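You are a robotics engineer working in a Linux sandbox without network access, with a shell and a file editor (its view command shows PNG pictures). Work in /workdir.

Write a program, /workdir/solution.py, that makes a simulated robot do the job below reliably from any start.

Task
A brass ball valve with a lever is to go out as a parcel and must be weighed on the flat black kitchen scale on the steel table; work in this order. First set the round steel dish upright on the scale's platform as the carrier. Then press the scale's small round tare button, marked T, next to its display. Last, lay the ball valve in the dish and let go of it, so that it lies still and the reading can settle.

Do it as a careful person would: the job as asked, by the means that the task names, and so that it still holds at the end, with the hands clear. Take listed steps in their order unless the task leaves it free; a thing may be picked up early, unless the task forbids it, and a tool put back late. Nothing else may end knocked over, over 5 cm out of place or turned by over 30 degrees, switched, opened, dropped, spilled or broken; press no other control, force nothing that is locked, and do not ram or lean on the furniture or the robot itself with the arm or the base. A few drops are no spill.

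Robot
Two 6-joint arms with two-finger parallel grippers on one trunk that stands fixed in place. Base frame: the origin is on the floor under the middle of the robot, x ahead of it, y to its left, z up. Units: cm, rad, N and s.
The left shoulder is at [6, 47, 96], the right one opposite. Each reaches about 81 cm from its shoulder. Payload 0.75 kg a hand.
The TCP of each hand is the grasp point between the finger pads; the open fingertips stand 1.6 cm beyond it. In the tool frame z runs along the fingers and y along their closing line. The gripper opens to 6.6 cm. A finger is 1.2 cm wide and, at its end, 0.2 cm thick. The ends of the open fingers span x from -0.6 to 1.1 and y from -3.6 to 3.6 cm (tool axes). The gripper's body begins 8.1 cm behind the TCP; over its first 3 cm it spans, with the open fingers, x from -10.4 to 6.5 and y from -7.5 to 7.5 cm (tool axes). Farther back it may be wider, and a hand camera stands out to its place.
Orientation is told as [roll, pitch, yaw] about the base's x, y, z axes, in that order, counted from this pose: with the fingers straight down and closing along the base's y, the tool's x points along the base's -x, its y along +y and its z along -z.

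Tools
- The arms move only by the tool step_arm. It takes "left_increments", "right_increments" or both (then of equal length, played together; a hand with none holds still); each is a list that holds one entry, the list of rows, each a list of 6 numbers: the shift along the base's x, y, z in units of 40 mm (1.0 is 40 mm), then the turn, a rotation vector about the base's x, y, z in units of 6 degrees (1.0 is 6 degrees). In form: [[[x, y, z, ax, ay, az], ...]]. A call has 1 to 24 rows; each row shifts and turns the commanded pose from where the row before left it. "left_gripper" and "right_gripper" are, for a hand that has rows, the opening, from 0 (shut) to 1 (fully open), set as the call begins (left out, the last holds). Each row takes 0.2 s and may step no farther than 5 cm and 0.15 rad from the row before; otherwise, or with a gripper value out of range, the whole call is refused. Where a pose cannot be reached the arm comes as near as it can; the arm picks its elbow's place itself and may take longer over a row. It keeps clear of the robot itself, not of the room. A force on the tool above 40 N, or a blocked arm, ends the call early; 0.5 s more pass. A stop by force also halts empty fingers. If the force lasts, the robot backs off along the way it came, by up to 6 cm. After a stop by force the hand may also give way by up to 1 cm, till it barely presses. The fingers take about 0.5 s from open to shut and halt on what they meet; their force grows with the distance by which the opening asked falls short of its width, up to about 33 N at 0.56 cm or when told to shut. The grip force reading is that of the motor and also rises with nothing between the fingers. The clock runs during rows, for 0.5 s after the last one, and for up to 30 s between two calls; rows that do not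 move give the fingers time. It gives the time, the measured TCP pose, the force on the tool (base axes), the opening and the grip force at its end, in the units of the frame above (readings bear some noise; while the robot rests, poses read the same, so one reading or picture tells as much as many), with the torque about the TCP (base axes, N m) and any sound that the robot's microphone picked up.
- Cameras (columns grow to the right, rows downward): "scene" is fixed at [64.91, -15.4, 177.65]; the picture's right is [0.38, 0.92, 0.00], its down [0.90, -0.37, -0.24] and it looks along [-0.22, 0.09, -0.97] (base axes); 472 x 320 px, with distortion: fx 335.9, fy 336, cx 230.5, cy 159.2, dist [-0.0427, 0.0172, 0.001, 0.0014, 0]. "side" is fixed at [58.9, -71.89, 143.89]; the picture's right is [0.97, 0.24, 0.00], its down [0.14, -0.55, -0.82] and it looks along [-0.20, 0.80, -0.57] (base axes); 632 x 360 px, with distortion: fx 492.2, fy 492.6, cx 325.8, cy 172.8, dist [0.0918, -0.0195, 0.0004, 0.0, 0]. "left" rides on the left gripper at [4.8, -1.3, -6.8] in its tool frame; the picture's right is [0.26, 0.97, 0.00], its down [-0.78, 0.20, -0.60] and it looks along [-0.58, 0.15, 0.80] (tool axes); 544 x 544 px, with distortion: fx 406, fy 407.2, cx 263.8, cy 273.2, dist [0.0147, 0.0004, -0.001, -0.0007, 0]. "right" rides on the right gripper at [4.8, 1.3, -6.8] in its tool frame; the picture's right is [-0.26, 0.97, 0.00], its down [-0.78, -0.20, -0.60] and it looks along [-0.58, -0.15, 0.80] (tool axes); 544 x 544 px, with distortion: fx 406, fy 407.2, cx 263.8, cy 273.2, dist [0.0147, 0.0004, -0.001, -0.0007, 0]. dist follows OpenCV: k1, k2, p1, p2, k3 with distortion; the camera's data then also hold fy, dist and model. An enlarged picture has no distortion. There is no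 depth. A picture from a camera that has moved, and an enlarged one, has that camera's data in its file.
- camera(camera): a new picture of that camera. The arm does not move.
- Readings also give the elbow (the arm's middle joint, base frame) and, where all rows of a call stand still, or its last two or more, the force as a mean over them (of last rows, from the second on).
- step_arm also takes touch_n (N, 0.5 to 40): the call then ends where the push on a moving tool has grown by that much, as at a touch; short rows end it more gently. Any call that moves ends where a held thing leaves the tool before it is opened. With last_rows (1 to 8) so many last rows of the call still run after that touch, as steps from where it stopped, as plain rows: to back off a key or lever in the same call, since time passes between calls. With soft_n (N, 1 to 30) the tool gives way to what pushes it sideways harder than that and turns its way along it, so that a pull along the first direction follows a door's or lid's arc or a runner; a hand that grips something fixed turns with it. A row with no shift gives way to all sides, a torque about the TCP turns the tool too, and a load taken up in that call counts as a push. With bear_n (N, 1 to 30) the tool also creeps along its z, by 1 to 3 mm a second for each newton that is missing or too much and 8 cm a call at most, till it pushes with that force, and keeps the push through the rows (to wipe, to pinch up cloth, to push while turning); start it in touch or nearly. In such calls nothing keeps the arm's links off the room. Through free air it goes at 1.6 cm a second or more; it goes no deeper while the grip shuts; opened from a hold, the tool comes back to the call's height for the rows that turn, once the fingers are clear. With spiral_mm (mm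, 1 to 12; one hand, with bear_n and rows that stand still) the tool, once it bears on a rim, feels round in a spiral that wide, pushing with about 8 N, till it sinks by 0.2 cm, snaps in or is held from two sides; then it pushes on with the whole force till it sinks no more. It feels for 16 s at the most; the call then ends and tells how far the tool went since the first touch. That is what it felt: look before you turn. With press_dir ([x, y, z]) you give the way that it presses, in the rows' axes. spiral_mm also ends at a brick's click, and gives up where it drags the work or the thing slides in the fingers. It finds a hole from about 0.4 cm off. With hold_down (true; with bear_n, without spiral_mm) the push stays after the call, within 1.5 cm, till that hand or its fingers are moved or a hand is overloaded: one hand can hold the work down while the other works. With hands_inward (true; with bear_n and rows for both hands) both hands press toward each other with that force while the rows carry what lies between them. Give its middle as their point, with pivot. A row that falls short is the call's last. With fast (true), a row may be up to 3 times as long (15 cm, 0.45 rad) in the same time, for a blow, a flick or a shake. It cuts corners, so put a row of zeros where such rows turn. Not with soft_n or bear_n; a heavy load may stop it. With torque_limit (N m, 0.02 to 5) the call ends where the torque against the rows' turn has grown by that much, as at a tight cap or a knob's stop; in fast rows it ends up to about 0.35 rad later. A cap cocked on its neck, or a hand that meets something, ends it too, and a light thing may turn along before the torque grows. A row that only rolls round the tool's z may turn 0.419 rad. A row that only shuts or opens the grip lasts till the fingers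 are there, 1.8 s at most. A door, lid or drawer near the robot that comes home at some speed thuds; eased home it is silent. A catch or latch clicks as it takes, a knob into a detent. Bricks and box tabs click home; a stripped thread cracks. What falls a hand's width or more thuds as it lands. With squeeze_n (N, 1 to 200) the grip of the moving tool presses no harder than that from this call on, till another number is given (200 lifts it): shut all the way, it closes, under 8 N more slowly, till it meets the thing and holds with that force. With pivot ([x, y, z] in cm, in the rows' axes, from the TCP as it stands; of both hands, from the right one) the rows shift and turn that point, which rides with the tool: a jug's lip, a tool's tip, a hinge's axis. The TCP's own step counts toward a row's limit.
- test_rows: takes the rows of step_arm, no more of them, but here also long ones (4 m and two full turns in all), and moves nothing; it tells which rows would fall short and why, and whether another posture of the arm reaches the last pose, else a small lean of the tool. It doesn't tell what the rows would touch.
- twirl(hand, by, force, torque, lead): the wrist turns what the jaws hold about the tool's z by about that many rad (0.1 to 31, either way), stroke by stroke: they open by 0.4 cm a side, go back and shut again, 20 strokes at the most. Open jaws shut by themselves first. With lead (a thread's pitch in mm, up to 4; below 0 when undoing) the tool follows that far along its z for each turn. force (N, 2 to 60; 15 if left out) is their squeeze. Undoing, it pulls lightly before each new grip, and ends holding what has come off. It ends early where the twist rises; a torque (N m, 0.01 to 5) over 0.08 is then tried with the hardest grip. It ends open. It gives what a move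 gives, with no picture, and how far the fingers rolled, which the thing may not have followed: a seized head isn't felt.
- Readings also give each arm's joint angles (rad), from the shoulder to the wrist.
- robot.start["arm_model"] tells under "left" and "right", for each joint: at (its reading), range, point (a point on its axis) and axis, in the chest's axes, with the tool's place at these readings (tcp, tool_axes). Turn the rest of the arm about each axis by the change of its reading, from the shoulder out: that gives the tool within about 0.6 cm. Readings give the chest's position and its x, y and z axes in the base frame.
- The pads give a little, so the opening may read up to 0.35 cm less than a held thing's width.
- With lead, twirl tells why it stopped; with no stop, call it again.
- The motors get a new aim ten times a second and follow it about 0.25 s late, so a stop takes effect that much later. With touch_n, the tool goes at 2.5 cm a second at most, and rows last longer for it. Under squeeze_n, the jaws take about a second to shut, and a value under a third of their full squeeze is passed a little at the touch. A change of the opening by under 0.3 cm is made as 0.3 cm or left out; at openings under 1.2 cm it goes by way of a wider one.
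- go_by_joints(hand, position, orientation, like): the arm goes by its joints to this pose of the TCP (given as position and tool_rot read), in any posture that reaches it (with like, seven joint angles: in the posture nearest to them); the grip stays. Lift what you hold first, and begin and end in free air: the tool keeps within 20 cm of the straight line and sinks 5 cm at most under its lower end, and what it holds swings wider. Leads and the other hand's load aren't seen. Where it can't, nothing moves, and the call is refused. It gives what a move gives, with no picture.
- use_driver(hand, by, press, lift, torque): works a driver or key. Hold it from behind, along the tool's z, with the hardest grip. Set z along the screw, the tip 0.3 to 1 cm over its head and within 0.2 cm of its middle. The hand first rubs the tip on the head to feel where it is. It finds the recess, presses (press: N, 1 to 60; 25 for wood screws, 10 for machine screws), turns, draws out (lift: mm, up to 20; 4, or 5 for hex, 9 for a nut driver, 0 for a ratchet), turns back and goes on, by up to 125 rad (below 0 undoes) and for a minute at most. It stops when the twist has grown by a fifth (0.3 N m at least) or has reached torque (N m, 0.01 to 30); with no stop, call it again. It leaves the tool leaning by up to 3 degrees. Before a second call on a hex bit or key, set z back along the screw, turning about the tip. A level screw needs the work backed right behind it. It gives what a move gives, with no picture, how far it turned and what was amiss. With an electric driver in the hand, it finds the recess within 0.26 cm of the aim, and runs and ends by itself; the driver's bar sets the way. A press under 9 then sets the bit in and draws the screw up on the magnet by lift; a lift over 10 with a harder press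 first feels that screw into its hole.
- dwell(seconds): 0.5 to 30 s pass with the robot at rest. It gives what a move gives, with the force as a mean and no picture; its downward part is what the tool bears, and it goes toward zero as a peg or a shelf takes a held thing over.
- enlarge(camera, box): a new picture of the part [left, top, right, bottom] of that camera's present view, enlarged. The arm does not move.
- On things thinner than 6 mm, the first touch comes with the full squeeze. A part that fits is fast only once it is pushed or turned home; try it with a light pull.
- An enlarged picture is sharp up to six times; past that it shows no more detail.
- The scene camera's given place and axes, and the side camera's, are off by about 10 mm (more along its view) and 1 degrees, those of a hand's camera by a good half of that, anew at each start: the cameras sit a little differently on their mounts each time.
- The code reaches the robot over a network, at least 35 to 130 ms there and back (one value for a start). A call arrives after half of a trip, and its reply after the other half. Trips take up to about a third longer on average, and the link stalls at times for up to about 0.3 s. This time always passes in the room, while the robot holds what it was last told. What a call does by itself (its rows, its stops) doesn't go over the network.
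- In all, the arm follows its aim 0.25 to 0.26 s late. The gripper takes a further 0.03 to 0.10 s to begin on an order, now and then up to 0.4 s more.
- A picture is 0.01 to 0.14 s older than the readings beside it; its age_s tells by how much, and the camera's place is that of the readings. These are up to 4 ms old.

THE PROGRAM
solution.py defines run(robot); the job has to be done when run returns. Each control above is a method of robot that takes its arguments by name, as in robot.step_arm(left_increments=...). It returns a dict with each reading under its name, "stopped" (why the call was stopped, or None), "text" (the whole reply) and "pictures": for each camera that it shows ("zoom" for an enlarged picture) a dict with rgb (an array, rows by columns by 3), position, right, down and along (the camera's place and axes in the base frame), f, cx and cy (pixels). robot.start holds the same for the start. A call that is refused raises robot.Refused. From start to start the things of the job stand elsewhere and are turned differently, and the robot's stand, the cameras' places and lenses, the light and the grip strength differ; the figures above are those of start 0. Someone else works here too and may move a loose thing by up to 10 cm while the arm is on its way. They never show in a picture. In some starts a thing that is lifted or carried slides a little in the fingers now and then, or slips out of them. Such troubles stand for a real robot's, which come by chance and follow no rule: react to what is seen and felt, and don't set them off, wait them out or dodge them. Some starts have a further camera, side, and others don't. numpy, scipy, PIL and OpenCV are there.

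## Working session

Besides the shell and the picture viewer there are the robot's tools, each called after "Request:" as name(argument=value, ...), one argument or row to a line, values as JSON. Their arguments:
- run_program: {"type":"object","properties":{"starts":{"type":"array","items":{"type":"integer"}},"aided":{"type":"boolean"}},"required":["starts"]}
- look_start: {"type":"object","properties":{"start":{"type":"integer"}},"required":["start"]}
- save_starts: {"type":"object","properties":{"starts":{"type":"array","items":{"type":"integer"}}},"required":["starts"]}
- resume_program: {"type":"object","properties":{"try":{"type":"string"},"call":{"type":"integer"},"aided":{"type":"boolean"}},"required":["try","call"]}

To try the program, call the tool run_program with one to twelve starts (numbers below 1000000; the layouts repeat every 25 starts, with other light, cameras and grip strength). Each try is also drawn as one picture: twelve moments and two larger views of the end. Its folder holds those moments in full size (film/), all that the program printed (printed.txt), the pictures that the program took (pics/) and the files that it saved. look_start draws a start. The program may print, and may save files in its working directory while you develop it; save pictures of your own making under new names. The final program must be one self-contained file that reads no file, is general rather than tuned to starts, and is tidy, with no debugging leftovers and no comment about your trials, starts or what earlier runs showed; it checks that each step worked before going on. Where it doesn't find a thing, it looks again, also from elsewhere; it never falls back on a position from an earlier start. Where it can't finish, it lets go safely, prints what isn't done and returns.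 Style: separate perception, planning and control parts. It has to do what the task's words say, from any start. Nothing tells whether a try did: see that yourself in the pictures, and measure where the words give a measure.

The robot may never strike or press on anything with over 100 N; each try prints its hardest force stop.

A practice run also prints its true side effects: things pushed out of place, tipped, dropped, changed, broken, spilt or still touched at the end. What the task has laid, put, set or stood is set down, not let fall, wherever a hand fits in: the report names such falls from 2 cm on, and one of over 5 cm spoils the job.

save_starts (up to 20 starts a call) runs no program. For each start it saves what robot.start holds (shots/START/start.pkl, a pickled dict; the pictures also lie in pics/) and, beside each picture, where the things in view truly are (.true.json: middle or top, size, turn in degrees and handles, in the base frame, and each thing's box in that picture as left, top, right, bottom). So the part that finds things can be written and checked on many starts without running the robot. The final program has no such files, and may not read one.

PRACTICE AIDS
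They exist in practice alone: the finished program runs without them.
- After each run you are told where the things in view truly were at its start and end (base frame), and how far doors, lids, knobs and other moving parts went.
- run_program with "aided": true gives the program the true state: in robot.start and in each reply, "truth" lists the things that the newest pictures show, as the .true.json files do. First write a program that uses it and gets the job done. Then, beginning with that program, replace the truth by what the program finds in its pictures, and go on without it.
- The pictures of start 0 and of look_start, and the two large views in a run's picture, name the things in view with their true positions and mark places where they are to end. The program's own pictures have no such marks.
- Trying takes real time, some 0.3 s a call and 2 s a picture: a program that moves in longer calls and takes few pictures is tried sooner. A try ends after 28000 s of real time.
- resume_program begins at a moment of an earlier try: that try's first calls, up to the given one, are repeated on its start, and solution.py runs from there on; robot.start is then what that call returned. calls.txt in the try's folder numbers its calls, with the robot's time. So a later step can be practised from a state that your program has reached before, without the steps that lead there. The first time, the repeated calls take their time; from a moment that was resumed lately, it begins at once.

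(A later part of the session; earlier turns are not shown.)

```bash
cd /workdir; cat src/b_perception.py
```

```text
# ===================================================================================== Perception
# A model is fitted with eight numbers: a turn of the camera about its pivot (3), and the thing's
# shift (3), turn about the vertical and roll about its own x. Each has a spread that tells how
# far it may be off; a spread of nought holds it fixed.

def spreads(camera=0.0, level=0.0, height=0.0, yaw=0.0, roll=0.0):
    return np.array([camera, camera, camera, level, level, height, yaw, roll])


def displaced(pose, change):
    upright = turn("z", change[..., 6]) @ shift(*-origin(pose)) @ pose @ turn("x", change[..., 7])
    upright[..., :3, 3] = origin(pose) + change[..., 3:6]
    return upright


@dataclass
class Sighting:
    pose: np.ndarray
    camera_turn: np.ndarray
    score: float


class View:
    """A picture without distortion, and where its camera is."""

    def __init__(self, picture):
        self.focal = np.array([picture["f"], picture.get("fy", picture["f"])], float)
        self.centre = np.array([picture["cx"], picture["cy"]], float)
        lens = np.array([[self.focal[0], 0, self.centre[0]],
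                         [0, self.focal[1], self.centre[1]], [0, 0, 1]])
        self.size = picture["rgb"].shape[1::-1]
        distortion = np.array(picture.get("dist", np.zeros(5)), float)
        maps = cv2.initUndistortRectifyMap(lens, distortion, None, lens, self.size, cv2.CV_32FC1)
        self.rgb = cv2.remap(np.asarray(picture["rgb"], np.float32), *maps, cv2.INTER_LINEAR,
                             borderMode=cv2.BORDER_REPLICATE)
        self.clear = np.pad(np.ones((self.size[1] - 6, self.size[0] - 6), np.uint8), 3)
        u, _, v = np.linalg.svd(np.array([picture[k] for k in ("right", "down", "along")]).T)
        self.pose = shift(*picture["position"])
        self.pose[:3, :3] = u @ v
        self.pivot = origin(self.pose).copy()
        grey = cv2.GaussianBlur(self.rgb.mean(2), (0, 0), 0.8)
        self.slope = np.stack(np.gradient(grey)[::-1], -1)

    def relative(self, pose, change):
        """The thing's pose in the camera's frame, with both changed."""
        return inverse(twisted(self.pose, change[..., :3], self.pivot)) @ displaced(pose, change)

    def pinhole(self, points):
        return self.centre + self.focal * points[..., :2] / np.maximum(points[..., 2:], 0.3)

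    def pixels(self, points):
        return self.pinhole(apply(inverse(self.pose), points))

    def on_level(self, pixels, height):
        """Where the rays through these pixels meet a level plane."""
        flat = (np.asarray(pixels) - self.centre) / self.focal
        rays = np.concatenate([flat, np.ones_like(flat[..., :1])], -1) @ self.pose[:3, :3].T
        eye = origin(self.pose)
        return eye + rays * (height - eye[2]) / np.minimum(rays[..., 2:], -0.02)

    def pixels_per_cm(self, point):
        return self.focal[0] / max(apply(inverse(self.pose), point)[2], 3.0)

    def lookup(self, image, pixels):
        """The image's values at the nearest pixels."""
        column = np.clip(pixels[..., 0] + 0.5, 0, self.size[0] - 1).astype(int)
        row = np.clip(pixels[..., 1] + 0.5, 0, self.size[1] - 1).astype(int)
        return image[row, column]

    def shows(self, points):
        return self.lookup(self.clear, self.pixels(points)) > 0

    def cover(self, points):
        """Leave what lies behind the hull of these points out of all fits."""
        hull = cv2.convexHull(self.pixels(points).clip(-9e3, 9e3).astype(np.int32))
        cv2.fillConvexPoly(self.clear, hull, 0)
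        cv2.polylines(self.clear, [hull], True, 0, 9)

    def tints(self):
        """Green over blue and red over green, as logarithms and without the colour cast."""
        log = np.log(cv2.GaussianBlur(self.rgb, (0, 0), 0.7) + 12)
        tints = np.stack([log[..., 1] - log[..., 2], log[..., 0] - log[..., 1]])
        neutral = (self.rgb.max(2) < 245) & (self.rgb.min(2) > 60) & (tints[0] < 0.4)
        if neutral.sum() > 100:
            tints -= np.median(tints[:, neutral], 1)[:, None, None]
        return tints


def solve(residuals, change, spread, steps):
    """A Gauss-Newton step on a batched residual function, with the spreads as a prior."""
    free = np.flatnonzero(spread)
    probes = np.tile(change, (len(free) + 1, 1))
    probes[np.arange(1, len(probes)), free] += steps[free]
    values = residuals(probes)
    slopes = (values[1:] - values[0]) / steps[free, None]
    prior = spread[free] ** -2.0
    result = change.copy()
    result[free] -= np.linalg.solve(slopes @ slopes.T + np.diag(prior),
                                    slopes @ values[0] + prior * change[free])
    return result


class Outline:
    """Edges as points and tangents; a side of 1 is brighter on the right hand, 0 is unknown."""

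    def __init__(self, *curves):
        self.points = np.concatenate([(c[1:] + c[:-1]) / 2 for c, _ in curves])
        tangents = np.concatenate([np.diff(c, axis=0) for c, _ in curves])
        self.tangents = tangents / np.linalg.norm(tangents, axis=1, keepdims=True)
        self.sides = np.concatenate([np.full(len(c) - 1, side) for c, side in curves])

    def project(self, view, relative, stride=1):
        """Pixels and unit normals of the points."""
        pixels = view.pinhole(apply(relative, self.points[::stride]))
        along = view.pinhole(apply(relative, (self.points + 0.02 * self.tangents)[::stride]))
        along -= pixels
        along /= np.linalg.norm(along, axis=-1, keepdims=True) + 1e-9
        return pixels, along[..., ::-1] * (-1, 1)

    def edges(self, view, relative, span):
        """For each point the best edge within span pixels: where, its normal, seen, found."""
        pixels, normals = self.project(view, relative)
        offsets = np.arange(-span - 0.5, span + 0.6, 0.5)
        probes = (pixels[:, None] + offsets[:, None] * normals[:, None]).astype(np.float32)
        slope = cv2.remap(view.slope, probes[..., 0], probes[..., 1], cv2.INTER_LINEAR)
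        across = (slope * normals[:, None]).sum(-1)
        strength = np.where(self.sides[:, None], across * self.sides[:, None], abs(across))
        strength *= abs(across) > 0.85 * np.linalg.norm(slope, axis=-1)
        before, middle, after = strength[:, :-2], strength[:, 1:-1], strength[:, 2:]
        peaks = middle * ((middle >= before) & (middle >= after) & (middle > 1.5))
        merit = np.sqrt(peaks) * np.exp(-0.5 * (offsets[1:-1] / span) ** 2)
        best = np.arange(len(pixels)), merit.argmax(1)
        bend = np.minimum(before[best] - 2 * middle[best] + after[best], -1e-6)
        offset = offsets[1 + best[1]] + (0.25 * (before[best] - after[best]) / bend).clip(-.3, .3)
        seen = view.lookup(view.clear, pixels) > 0
        places = pixels + offset[:, None] * normals
        return places, normals, seen, seen & (merit[best] > 0)

    def refine(self, view, pose, change, spread, span, least=0.45):
        """Draw the outline onto the picture's edges; gives the change and how well it lies.

        The score suffers where less than the share least of the outline is in view.
        """
        while True:
            places, normals, seen, found = self.edges(view, view.relative(pose, change), span)
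            if found.sum() < 12:
                return change, 0.0

            def misses(changes):
                pixels = view.pinhole(apply(view.relative(pose, changes), self.points[found]))
                return ((pixels - places[found]) * normals[found]).sum(-1)

            if span <= 1.5:
                close = np.exp(-0.5 * misses(change) ** 2).sum()
                return change, close / max(seen.sum(), least * len(seen))
            for _ in range(2):
                noise = np.hypot(0.3 * span, misses(change)) * np.sqrt(found.sum() / 40)
                change = solve(lambda c: misses(c) / noise, change, spread, np.full(8, 1e-4))
            span = max(1.5, 0.72 * span)

    def promising(self, view, pose, changes, tolerance, count):
        """Those of the changes that best line the outline up with the picture's blurred edges."""
        slope = view.slope / np.sqrt((view.slope ** 2).sum(-1, keepdims=True) + 16)
        slope = slope * view.clear[..., None]
        x, y = slope[..., 0], slope[..., 1]
        field = cv2.GaussianBlur(np.dstack([x * x - y * y, 2 * x * y, x * x + y * y]),
                                 (0, 0), tolerance)
        field = field[..., :2] / (field[..., 2:] + 0.25 / tolerance)
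        field = np.where(view.clear[..., None], field, 0)
        stride = max(1, len(self.points) // 56)
        merits, places = [], []
        for part in np.array_split(changes, len(changes) // 4000 + 1):
            pixels, normals = self.project(view, view.relative(pose, part), stride)
            x, y, here = normals[..., 0], normals[..., 1], view.lookup(field, pixels)
            seen = np.maximum(view.lookup(view.clear, pixels).mean(-1), 0.7)
            merits.append((here[..., 0] * (x * x - y * y) + here[..., 1] * 2 * x * y).mean(-1) / seen)
            places.append(pixels[:, ::12].astype(np.float32))
        merits, places = np.concatenate(merits), np.concatenate(places)
        chosen = []
        for index in np.argsort(-merits)[:600]:
            if all(abs(places[index] - places[other]).max() > tolerance for other in chosen):
                chosen.append(index)
                if len(chosen) == count:
                    break
        return changes[chosen]

    def fit(self, view, pose, spread, samples=12000, tolerance=0.8):
        """The best fit near a pose; tolerance (cm) is how closely the search has to hit it."""
        span = float(np.clip(tolerance * view.pixels_per_cm(origin(pose)), 2.5, 16))
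        changes = spread * np.random.default_rng(0).uniform(-2, 2, (samples, 8))
        seeds = self.promising(view, pose, changes, 0.7 * span, 14)
        fits = [self.refine(view, pose, seed, spread, 1.5 * span) for seed in (np.zeros(8), *seeds)]
        change, score = max(fits, key=lambda fit: fit[1] - 0.004 * (
            (fit[0] / np.maximum(spread, 1e-6)) ** 2).sum())
        return Sighting(displaced(pose, change), change[:3], score)


def circle(centre, radius, count):
    angle = np.linspace(0, 2 * np.pi, count + 1)
    return centre + radius * np.stack([np.cos(angle), np.sin(angle), 0 * angle], -1)


def line(first, second, count):
    return np.linspace(first, second, count + 1)


def rounded_box(centre, half, radius, step):
    """The sides and corners of a level box, counter-clockwise, as separate curves."""
    signs = np.array([(1, 1, 0), (-1, 1, 0), (-1, -1, 0), (1, -1, 0)])
    hubs = centre + signs * (half[0] - radius, half[1] - radius, 0)
    arcs = [circle(hub, radius, 20)[5 * i:5 * i + 6] for i, hub in enumerate(hubs)]
    ends = [(arcs[i - 1][-1], arcs[i][0]) for i in range(4)]
    sides = [line(a, b, int(np.linalg.norm(a - b) / step)) for a, b in ends]
    return sides + (arcs if radius else [])


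def scale_outline(eye=None):
    """The scale's top; given the eye (scale frame), without edges that show their flank."""
    rim = rounded_box(np.zeros(3), SCALE_HALF, 2.0, 0.45)
    if eye is not None:
        rim = [c for c in rim if np.cross(c[-1] - c[0], eye - c[0])[2] > -np.linalg.norm(c[-1] - c[0])]
    window = rounded_box(np.array(DISPLAY), DISPLAY_HALF, 0.0, 0.25)
    return Outline(*[(curve, 1) for curve in rim], *[(curve, -1) for curve in window])


def dish_outline(eye):
    """The dish's rim, and as much of its floor's edge as the eye (dish frame) sees over the rim."""
    floor = circle((0, 0, DISH_FLOOR_HEIGHT), DISH_FLOOR, 90)
    over_rim = floor + (eye - floor) * (DISH_HEIGHT - DISH_FLOOR_HEIGHT) / (eye[2] - DISH_FLOOR_HEIGHT)
    seen = np.flatnonzero(np.linalg.norm(over_rim[:-1, :2], axis=1) < DISH_RIM - 0.3)
    return Outline((circle((0, 0, DISH_HEIGHT), DISH_RIM, 110), 0),
                   *[(floor[i:i + 2], 0) for i in seen])


def finger_outline(opening):
    """The edges of both fingers that the hand's camera sees against the room (tool frame)."""
    curves = []
    for side, corners in zip((1, -1), finger_corners(opening, (0.0, 0.3, 2.6, 4.0))):
        curves += [(line(corners[1, 1, 1], corners[2, 1, 1], 23), side),
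                   (line(corners[0, 0, 0] + (0.15, 0, 0), corners[0, 1, 0] - (0.15, 0, 0), 12), side),
                   (line(corners[3, 0, 0], corners[1, 0, 0], 25), side)]
    return Outline(*curves)


def rings(*sections, sides=12):
    """Points round the x axis, for sections given as place and radius."""
    angle = np.arange(sides) * 2 * np.pi / sides
    return np.concatenate([np.stack([x + 0 * angle, radius * np.sin(angle), radius * np.cos(angle)], -1)
                           for x, radius in sections])


def slab(outline, low, high):
    """A level plate with this half outline, mirrored in y."""
    return np.array([(x, side * y, z) for x, y in outline for side in (-1, 1) for z in (low, high)])


# The valve's convex parts (two nuts, body, stem, lever, grip), each with its tone in brass_tones.
VALVE_PARTS = (
    (rings((-VALVE_HALF, 1.38), (-4.1, 1.53), (-1.72, 1.53), sides=6), 1.0),
    (rings((1.72, 1.53), (4.1, 1.53), (VALVE_HALF, 1.38), sides=6), 1.0),
    (rings((-1.72, 1.15), (-0.6, VALVE_RADIUS), (0.6, VALVE_RADIUS), (1.72, 1.15)), 0.0),
    (rings((1.5, 0.75), (2.7, 0.75), (3.45, 0.5), sides=8)[:, ::-1], 0.0),
    (slab(((0.0, 0.7), (1.63, 0.7)), 2.7, 2.9), 0.0),
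    (slab(((1.63, 0.81), (3.55, 0.81), (4.1, 0.57), (4.35, 0.2)), 2.95, 3.45), 1.6),
)


def ramp(values, low, high):
    return np.clip((values - low) / (high - low), 0, 1)


def brass_tones(view):
    """About 1 on brass, 1.6 on the lever's yellow grip and 0 elsewhere."""
    yellow, red = view.tints()
    yellow = yellow - 1.5 * np.maximum(red - 0.3, 0)
    return (ramp(yellow, 0.12, 0.28) + 0.6 * ramp(yellow, 0.44, 0.58)).astype(np.float32)


class ValvePatch:
    """The part of a picture round a guessed place, compared with renderings of the valve."""
    SIZE, PIXELS_PER_CM = 256, 14.0

    def __init__(self, view, tones, place):
        self.view = view
        self.zoom = self.PIXELS_PER_CM / view.pixels_per_cm(place)
        self.corner = view.pixels(place) - self.SIZE / 2 / self.zoom
        warp = np.c_[self.zoom * np.eye(2), -self.zoom * self.corner]
        trust = view.clear * (1 - 0.7 * ramp(view.rgb.min(2), 200, 235) * (tones < 0.5))
        self.tones, self.trust = (
            cv2.pyrDown(cv2.warpAffine(image.astype(np.float32), warp, (self.SIZE, self.SIZE)))
            for image in (tones, trust))

    def render(self, relative):
        image = np.zeros((self.SIZE, self.SIZE), np.float32)
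        parts = [(apply(relative, points), tone) for points, tone in VALVE_PARTS]
        for points, tone in sorted(parts, key=lambda part: -np.linalg.norm(part[0].mean(0))):
            pixels = ((self.view.pinhole(points) - self.corner) * self.zoom).clip(-2000, 2000)
            hull = cv2.convexHull((16 * pixels).astype(np.int32))
            cv2.fillConvexPoly(image, hull, tone, cv2.LINE_8, 4)
        return cv2.pyrDown(image)

    def likeness(self, pose, change):
        drawn = self.render(self.view.relative(pose, change))
        near = cv2.GaussianBlur(drawn, (0, 0), 9) > 0.01
        weight = self.trust * np.where(near, 1.0, 0.3)
        shown = (drawn * (self.trust > 0.1)).sum() / (drawn.sum() + 1e-6)
        overlap = 2 * (weight * drawn * self.tones).sum()
        return min(1, shown / 0.5) * overlap / ((weight * (drawn ** 2 + self.tones ** 2)).sum() + 1e-6)

    def slide(self, pose):
        """The pose moved over the table to where it best covers the patch, and its merit."""
        drawn = cv2.pyrDown(self.render(self.view.relative(pose, np.zeros(8))))[12:-12, 12:-12]
        tones, trust = (cv2.pyrDown(image) for image in (self.tones * self.trust, self.trust))
        merit = (2 * cv2.matchTemplate(tones, drawn, cv2.TM_CCORR)
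                 - cv2.matchTemplate(trust, drawn ** 2, cv2.TM_CCORR))
        _, best, _, where = cv2.minMaxLoc(merit)
        pixel = self.view.pixels(origin(pose)) + (np.array(where) - 12) * 4 / self.zoom
        return best, shift(*(self.view.on_level(pixel, pose[2, 3]) - origin(pose))) @ pose

    def refine(self, pose, spread):
        reach = self.view.focal[0] / self.view.pixels_per_cm(origin(pose))
        change = np.zeros(8)
        for blur in (3.0, 3.0, 2.0, 2.0, 1.4, 1.4, 1.0, 1.0, 1.0):
            def misses(changes):
                return np.array([cv2.GaussianBlur(self.trust * (self.render(relative) - self.tones),
                                                  (0, 0), blur).ravel()
                                 for relative in self.view.relative(pose, changes)]) * blur / 4

            steps = 0.07 * blur * np.array([*[1 / reach] * 3, 1, 1, 1, 0.3, 0.4])
            change = solve(misses, change, spread, steps)
        return Sighting(displaced(pose, change), change[:3], self.likeness(pose, change))


def fit_valve(view, tones, place, spread):
    """The best fit of the valve near a place, standing on its foot or lying on a side."""
    patch = ValvePatch(view, tones, place)
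    fits = []
    for roll, count, doubt in ((0.0, 3, 0.0), (105 * DEG, 1, 0.03), (-105 * DEG, 1, 0.03)):
        poses = shift(*place) @ turn("z", np.arange(0, 360, 15) * DEG) @ turn("x", roll)
        seeds = sorted(map(patch.slide, poses), key=lambda seed: -seed[0])[:count]
        free = spread + spreads(yaw=30 * DEG, roll=20 * DEG if roll else 0.0)
        for _, pose in seeds:
            fit = patch.refine(pose, free)
            fits.append(replace(fit, score=fit.score - doubt))
    return max(fits, key=lambda fit: fit.score)


def brass_places(view, tones, height):
    """Places on a level where brass shows, each fit for the valve's middle; likeliest first."""
    count, _, stats, centres = cv2.connectedComponentsWithStats(
        ((tones > 0.6) & (view.clear > 0)).astype(np.uint8))
    places = view.on_level(centres[1:], height + 0.8)
    areas = np.array([stats[i + 1, cv2.CC_STAT_AREA] / view.pixels_per_cm(places[i]) ** 2
                      for i in range(count - 1)])
    groups = []
    free = (areas > 0.3) & (areas < 60) & (abs(places[:, 0] - 58) < 40) & (abs(places[:, 1]) < 65)
    while free.any() and len(groups) < 5:
        largest = np.flatnonzero(free)[areas[free].argmax()]
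        apart = np.linalg.norm(centres[1:] - centres[1 + largest], axis=1)
        group = free & (apart < 8 * view.pixels_per_cm(places[largest]))
        middle = np.average(centres[1:][group], 0, np.sqrt(areas[group]))
        groups.append(view.on_level(middle, height + 0.8) - (0, 0, 0.8))
        free &= ~group
    return groups


def find_valve(view, height, spread):
    """The valve anywhere in the view, with its bore near this height, or None."""
    tones = brass_tones(view)
    fits = [fit_valve(view, tones, place, spread + spreads(level=3.0))
            for place in brass_places(view, tones, height)]
    return max((fit for fit in fits if fit.score > 0.7), key=lambda fit: fit.score, default=None)


def follow_valve(view, last):
    """The valve's pose close to its last one, or None if it isn't there."""
    free = spreads(0.3 * DEG, 0.8, 0.4, 10 * DEG, 0.0 if is_upright(last) else 10 * DEG)
    fit = ValvePatch(view, brass_tones(view), origin(last)).refine(last, free)
    return fit if fit.score > 0.0 else None


def follow_dish(view, last):
    """The dish's pose close to its last one, or None if it isn't there."""
    outline = dish_outline(apply(inverse(last), origin(view.pose)))
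    change, score = outline.refine(view, last, np.zeros(8), spreads(0.3 * DEG, 0.5, 0.3), 20.0, 0.15)
    return Sighting(displaced(last, change), change[:3], score) if score >= 0.0 else None


def find_dish(view, guess, spread):
    """The dish within twice the spread of a guess, or None."""
    outline = dish_outline(apply(inverse(guess), origin(view.pose)))
    rough = outline.fit(view, guess, spread, samples=int(8000 + 150 * spread[3] ** 2))
    outline = dish_outline(apply(inverse(rough.pose), origin(view.pose)))
    start = np.r_[rough.camera_turn, origin(rough.pose) - origin(guess), 0, 0]
    change, score = outline.refine(view, guess, start, spread, 3.0)
    return Sighting(displaced(guess, change), change[:3], score) if score > 0.55 else None


def find_scale(view, guess, spread):
    """The scale within twice the spread of a guess, or None."""
    if spread[6] > 10 * DEG:
        rough = scale_outline().fit(view, guess, spread, int(20000 + 500 * spread[3] ** 2), 1.3)
        near = np.minimum(spread, spreads(np.inf, 1.0, np.inf, 3 * DEG))
        fits = [find_scale(view, rough.pose @ turn("z", angle), near) for angle in (0, np.pi)]
        return max(filter(None, fits), key=lambda fit: fit.score, default=None)
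    fit = scale_outline(apply(inverse(guess), origin(view.pose))).fit(view, guess, spread)
    window = Outline(*[(c, -1) for c in rounded_box(np.array(DISPLAY), DISPLAY_HALF, 0.0, 0.25)])
    found = window.edges(view, view.relative(fit.pose, np.r_[fit.camera_turn, np.zeros(5)]), 2.0)[3]
    return fit if fit.score > 0.55 and found.mean() > 0.5 else None


def redness(view):
    yellow, red = view.tints()
    return ramp(red - np.maximum(yellow, 0), 0.35, 0.7)


def bottle_likeness(view, red, poses):
    """For each pose, how well the bottle's flanks and foot part what is red from what isn't."""
    eye = apply(inverse(poses), origin(view.pose))
    borders = [(side, z, 0.97) for side in (-90, 90) for z in (0.8, 2.0, 3.2, 12.5, 14.0)]
    borders += [(side, 0.1, 0.9) for side in (-50, -25, 0, 25, 50)]
    side, z, width = np.array(borders).T
    angle = np.arctan2(eye[:, 1], eye[:, 0])[:, None] + side * DEG
    outward = np.stack([np.cos(angle), np.sin(angle), 0 * angle], -1)
    half = np.r_[BOTTLE_HALF, 0]
    edge = outward * half ** 2 * (width / np.linalg.norm(outward * half, axis=-1))[..., None]
    edge[..., 2] = z
    contrast, seen = 0.0, True
    for step, sign in ((-0.7, 0.5), (-0.3, 0.5), (0.3, -0.5), (0.8, -0.5)):
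        pixels = view.pixels(apply(poses, edge + step * outward))
        contrast = contrast + sign * view.lookup(red, pixels)
        seen = seen & (view.lookup(view.clear, pixels) > 0)
    return (contrast * seen).sum(1) / np.maximum(seen.sum(1), 11)


def find_bottle(views, table):
    """The pose of the red bottle that suits all the views best, or None."""
    reds = [redness(view) for view in views]
    x, y = grid(np.arange(30, 95, 0.4), np.arange(-65, 55, 0.4))
    feet = np.stack([x, y, np.full(len(x), table)], -1)
    near = [view.lookup(cv2.dilate(red, np.ones((9, 9))), view.pixels(feet + (0, 0, 1))) > 0.5
            for view, red in zip(views, reds)]
    feet = feet[np.any(near, 0)]
    if not len(feet):
        return None
    index, yaw = grid(np.arange(len(feet)), np.arange(0, 180, 20) * DEG)
    poses = shift(*feet[index].T) @ turn("z", yaw)
    scores = np.array([bottle_likeness(view, red, poses) for view, red in zip(views, reds)])
    best = scores.sum(0).argmax()
    return poses[best] if scores[:, best].max() > 0.4 else None


def read_display(view, scale):
    """Whether the display shows "0 g": True or False, or None where it can't be read."""
    down, right = grid(np.arange(1.05, -1.05, -0.025), np.arange(2.85, -2.85, -0.025))
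    points = apply(scale, DISPLAY + np.stack([down, right, 0 * down], -1))
    if not view.shows(points).all():
        return None
    pixels = view.pixels(points).astype(np.float32).reshape(len(np.unique(down)), -1, 2)
    grey = cv2.remap(view.rgb.mean(2), pixels[..., 0], pixels[..., 1], cv2.INTER_LINEAR)
    grey = cv2.GaussianBlur(grey, (0, 0), 1.2)
    depth = cv2.morphologyEx(grey, cv2.MORPH_BLACKHAT, np.ones((19, 19)))
    ink = (depth > max(0.5 * np.percentile(depth, 98), 8)).astype(np.uint8)
    _, labels, stats, _ = cv2.connectedComponentsWithStats(ink)
    glyphs = sorted((left, i) for i, (left, _, _, _, area) in enumerate(stats) if i and area > 90)
    if len(glyphs) < 2:
        return None
    first = labels == glyphs[0][1]
    rings_, nesting = cv2.findContours(first.astype(np.uint8), cv2.RETR_CCOMP, cv2.CHAIN_APPROX_NONE)
    holes = [cv2.boundingRect(c)[3] for c, link in zip(rings_, nesting[0]) if link[3] >= 0]
    return len(glyphs) == 2 and max(holes, default=0) > 0.55 * first.any(1).sum()
```

```bash
cd /workdir; cut -c1-260 runs/009_start7/trace.txt | tail -n 75
```

```text
[80 140s]   move(2..[ 59.44 -11.35  94.93] yaw -148 tilt 30, 3.00, inf) -> None (0.0s) right err [-0.4  -0.23 -1.24] F [-22.9, -14.0, -2.4] w 6.60
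[81 140s]   sight(valve, view, 0.03) -> Sighting([67.73 -7.25 86.56] yaw 125 tilt 0 cam [ 0.68 -0.91  0.3 ] score 0.93) (0.4s) | true [67.8, -7.7, 87.2] yaw 125.0 tilt 0
[81 140s]   plan_handling(valve, False, right) -> Spin(right [-2.6   1.62 -0.2 ] -> [-2.7  -1.44 -0.2 ] lean 49 cost 6.8) (1.5s) 
[81 140s] > spin(right, 7..[-2.67 -0.57  1.18] yaw 88 tilt 49)
[82]   opening right 0.0 w 0.00 
[83 146s]   move(2..[ 62.6  -13.8   92.82] yaw -147 tilt 49, 3.00, inf) -> None (0.0s) right err [ 0.19 -0.19 -0.75] F [23.4, 13.0, -2.8] w 0.00
[84 146s]   follow(right, valve) -> Sighting([67.42 -6.79 86.24] yaw 127 tilt 0 cam [ 0.04 -0.06  0.01] score 0.88) (0.1s) | true [67.8, -7.7, 87.2] yaw 125.0 tilt 0
[85 148s]   move(1..[ 64.22 -12.33  89.71] yaw -145 tilt 49, 0.80) -> None (0.0s) right err [-0.09 -0.05  0.05] F [-21.1, -10.7, 0.7] w 0.00
[86 148s]   follow(right, valve) -> Sighting([67.38 -6.71 86.32] yaw 128 tilt 0 cam [ 0.04 -0.01  0.01] score 0.86) (0.2s) | true [67.8, -7.7, 87.2] yaw 125.0 tilt 0
[87 150s]   move(1..[ 65.62 -11.3   87.5 ] yaw -145 tilt 49, 0.80) -> None (0.0s) right err [-0.24  0.05 -0.11] F [-22.8, -10.9, 3.2] w 0.00
[88 150s]   follow(right, valve) -> Sighting([67.57 -6.55 86.3 ] yaw 131 tilt 0 cam [ 0.03  0.01 -0.  ] score 0.78) (0.1s) | true [67.8, -7.7, 87.2] yaw 125.0 tilt 0
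[89 152s]   move(1..[ 66.07 -11.23  87.49] yaw -142 tilt 49, 0.60) -> None (0.0s) right err [-0.07  0.03  0.06] F [-23.2, -9.6, 2.7] w 0.00
[90 155s]   move(6..[69.74 -8.2  87.49] yaw -142 tilt 49, 0.45) -> None (0.0s) right err [ 0.09 -0.28 -0.21] F [-34.4, -19.3, -0.3] w 0.00
   !! stopped at call 91 stopped in row 4 (right hand): the force on the tool passed its limit at 40 N (the readings are from after the stop); the commanded pose is now the measured one
Setback: the right arm was stopped: stopped in row 4 (right hand): the force on the tool passed its limit at 40 N (the readings are from after the stop); the commanded pose is now the measured one
[91 157s] > recover()
   !! stopped at call 92 stopped in row 4 (right hand): the force on the tool passed its limit at 40 N (the readings are from after the stop); the commanded pose is now the measured one
Traceback (most recent call last):
  File "solution.py", line 1500, in run
    if self.step():
       ~~~~~~~~~^^
  File "solution.py", line 1490, in step
    self.handle("valve")
    ~~~~~~~~~~~^^^^^^^^^
  File "solution.py", line 1404, in handle
    self.spin(arm, plan.path)
    ~~~~~~~~~^^^^^^^^^^^^^^^^
  File "solution.py", line 1585, in g
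    t = time.process_time(); r = f(self, *a, **k)
                                 ~^^^^^^^^^^^^^^^
  File "solution.py", line 1426, in spin
    arm.move([shift(0, 0, 1.0) @ tools[-1] @ shift(0, 0, -2.0), backed_off(tools[-1])], 1.0)
    ~~~~~~~~^^^^^^^^^^^^^^^^^^^^^^^^^^^^^^^^^^^^^^^^^^^^^^^^^^^^^^^^^^^^^^^^^^^^^^^^^^^^^^^^
  File "solution.py", line 1585, in g
    t = time.process_time(); r = f(self, *a, **k)
                                 ~^^^^^^^^^^^^^^^
  File "solution.py", line 1143, in move
    self.glide([goal] if attempt else knots, pace)
    ~~~~~~~~~~^^^^^^^^^^^^^^^^^^^^^^^^^^^^^^^^^^^^
  File "solution.py", line 1137, in glide
    self.send(aims + aims[-1:])
    ~~~~~~~~~^^^^^^^^^^^^^^^^^^
  File "solution.py", line 1113, in send
    raise Setback(f"the {self.hand} arm was stopped: {self.state['stopped']}")
<run_path>.Setback: the right arm was stopped: stopped in row 4 (right hand): the force on the tool passed its limit at 40 N (the readings are from after the stop); the commanded pose is now the measured one

During handling of the above exception, another exception occurred:

Traceback (most recent call last):
  File "solution.py", line 1604, in run
    job = Job(spy); _JOB.append(job); job.run()
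                                      ~~~~~~~^^
  File "solution.py", line 1505, in run
    self.recover()
    ~~~~~~~~~~~~^^
  File "solution.py", line 1585, in g
    t = time.process_time(); r = f(self, *a, **k)
                                 ~^^^^^^^^^^^^^^^
  File "solution.py", line 1517, in recover
    arm.move([backed_off(arm.pose())], 1.0)
    ~~~~~~~~^^^^^^^^^^^^^^^^^^^^^^^^^^^^^^^
  File "solution.py", line 1585, in g
    t = time.process_time(); r = f(self, *a, **k)
                                 ~^^^^^^^^^^^^^^^
  File "solution.py", line 1143, in move
    self.glide([goal] if attempt else knots, pace)
    ~~~~~~~~~~^^^^^^^^^^^^^^^^^^^^^^^^^^^^^^^^^^^^
  File "solution.py", line 1137, in glide
    self.send(aims + aims[-1:])
    ~~~~~~~~~^^^^^^^^^^^^^^^^^^
  File "solution.py", line 1113, in send
    raise Setback(f"the {self.hand} arm was stopped: {self.state['stopped']}")
<run_path>.Setback: the right arm was stopped: stopped in row 4 (right hand): the force on the tool passed its limit at 40 N (the readings are from after the stop); the commanded pose is now the measured one

calls 92 clock 157.9
```

```bash
cd /workdir; cat dev/lib.py dev/ed.py dev/joints.py; ls runs runs/009_start7
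```

```text
import sys,pickle,time,glob,os
sys.path.insert(0,'/workdir')
from mont import mont
from truth import load
for _f in sorted(glob.glob('/workdir/src/*.py')): exec(compile(open(_f).read(),_f,'exec'))
np.set_printoptions(precision=2,suppress=True,linewidth=200)
def rpose(r,h):
    T=shift(*r[h+'_position']); T[:3,:3]=Rotation.from_euler('xyz',r[h+'_tool_rot']).as_matrix(); return T@turn('y',np.pi)
def draw(view,outline,s,im=None,col=(0,255,0),z=1):
    if im is None: im=cv2.resize((view.rgb[...,::-1]*(0.6+0.4*view.clear[...,None])).astype(np.uint8),None,fx=z,fy=z,interpolation=cv2.INTER_CUBIC)
    u,_=outline.project(view,view.relative(s.pose,np.r_[s.camera_turn,np.zeros(5)]))
    for p in u: cv2.circle(im,tuple((((p+.5)*z-.5)*16).clip(-1e5,1e5).astype(int).tolist()),12,col,-1,cv2.LINE_AA,4)
    return im
def log(r): return pickle.load(open(glob.glob(f'/workdir/runs/{r}*/log.pkl')[0],'rb'))
def truth(x,n): 
    for t in x.get('truth',[]): 
        if t['name']==n: return t
_cal={}
def logview(r,i,st,L=None):
    L=L or log(r); d,T=load(st); x=L[i][1]; k,p=list(x['pictures'].items())[0]; v=View(p)
    if k in HANDS:
        if (st,k) not in _cal:
            w=View(d['pictures'][k]); P=rpose(d,k)
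            f=finger_outline(d[k+'_gripper_width']).fit(w,P,spreads(.4*DEG,.6,.6),samples=6000,tolerance=.3)
            _cal[st,k]=inverse(f.pose)@twisted(w.pose,f.camera_turn)
        P=rpose(x['state'],k); v.pivot=origin(P); v.pose=P@_cal[st,k]
        for f in finger_corners(x['state'][k+'_gripper_width'],(0,5.5)): v.cover(apply(P,f.reshape(-1,3)))
    for t in x.get('truth',[]): T[t['name']]=t
    return v,T
def drawvalve(v,f,im=None,z=1,crop=True):
    if im is None: im=cv2.resize((v.rgb[...,::-1]*(0.6+0.4*v.clear[...,None])).astype(np.uint8),None,fx=z,fy=z,interpolation=cv2.INTER_CUBIC)
    M=v.relative(f.pose,np.r_[f.camera_turn,np.zeros(5)])
    for P,t in VALVE_PARTS:
        h=cv2.convexHull((((v.pinhole(apply(M,P))+.5)*z-.5)*16).clip(-1e5,1e5).astype(np.int32)); cv2.polylines(im,[h],True,(0,255,0) if t else (255,128,0),1,cv2.LINE_AA,4)
    if crop:
        u=(v.pinhole(origin(M))*z).astype(int); r=int(7*z*v.focal[0]/M[2,3]); 
        c=im[max(0,u[1]-r):max(0,u[1]+r),max(0,u[0]-r):max(0,u[0]+r)]
        if c.size: im=c
    return im
def rollof(T): return np.arctan2(T[2,1],T[2,2])
A='/workdir/src/a_common.py'; B='/workdir/src/b_perception.py'; C='/workdir/src/c_planning.py'; D='/workdir/src/d_control.py'; E='/workdir/src/e_job.py'
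def sub(path, old, new, count=1):
    s=open(path).read()
    assert s.count(old)>=1, (path, old)
    open(path,'w').write(s.replace(old,new) if count==0 else s.replace(old,new,count))
def between(path, first, last, new):
    s=open(path).read(); i=s.index(first); j=len(s) if last is None else s.index(last,i+1)
    open(path,'w').write(s[:i]+new+s[j:])
exec(open('/workdir/dev/lib.py').read())
def series(r):
    L=log(r); out=[]
    st=int(glob.glob(f'/workdir/runs/{r}*')[0].split('start')[-1])
    first=L[0][1]
    cmd={}; prev=None
    for name,x in L:
        if name!='step_arm': continue
        a=x['args']; h='left' if 'left_increments' in a else 'right'
        lk=Linkage(np.add(x['chest position'],(6,47 if h=='left' else -47,0)))
        if 'aim' in x and x['aim'] is not None:
            T=x['aim'][h]
        else:
            if h not in cmd: cmd[h]=rpose(load(st)[0],h)
            T=cmd[h]
            for row in a[h+'_increments'][0]:
                T=shift(*(4*np.array(row[:3])))@twisted(T,np.array(row[3:])*6*DEG)
            cmd[h]=T
        M=rpose(x,h)
        out.append(dict(n=x['n'],h=h,qc=lk.joints(T),qm=lk.joints(M),T=T,M=M,raw=np.array(x[h+'_joint angles']),F=x[h+'_contact_force'],rows=len(a[h+'_increments'][0]),w=x[h+'_gripper_width']))
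    return out
if __name__=='__main__':
    last={}
    for s in series(sys.argv[1]):
        d=s['qm']-last.get(s['h'],s['qm']); last[s['h']]=s['qm']
        print('%3d %s'%(s['n'],s['h'][0]),'cmd-meas',np.round(1000*(s['qc']-s['qm'])).astype(int),'moved',np.round(1000*d).astype(int),'q',s['qm'][1:3],origin(s['M']),s['rows'])
runs:
003_start0
004_start10
005_start25
006_start32
007_start1
008_start1
009_start0
009_start13
009_start15
009_start2
009_start24
009_start7

runs/009_start7:
calls.txt
film
film.png
log.pkl
pics
printed.txt
solution.py
trace.txt
```

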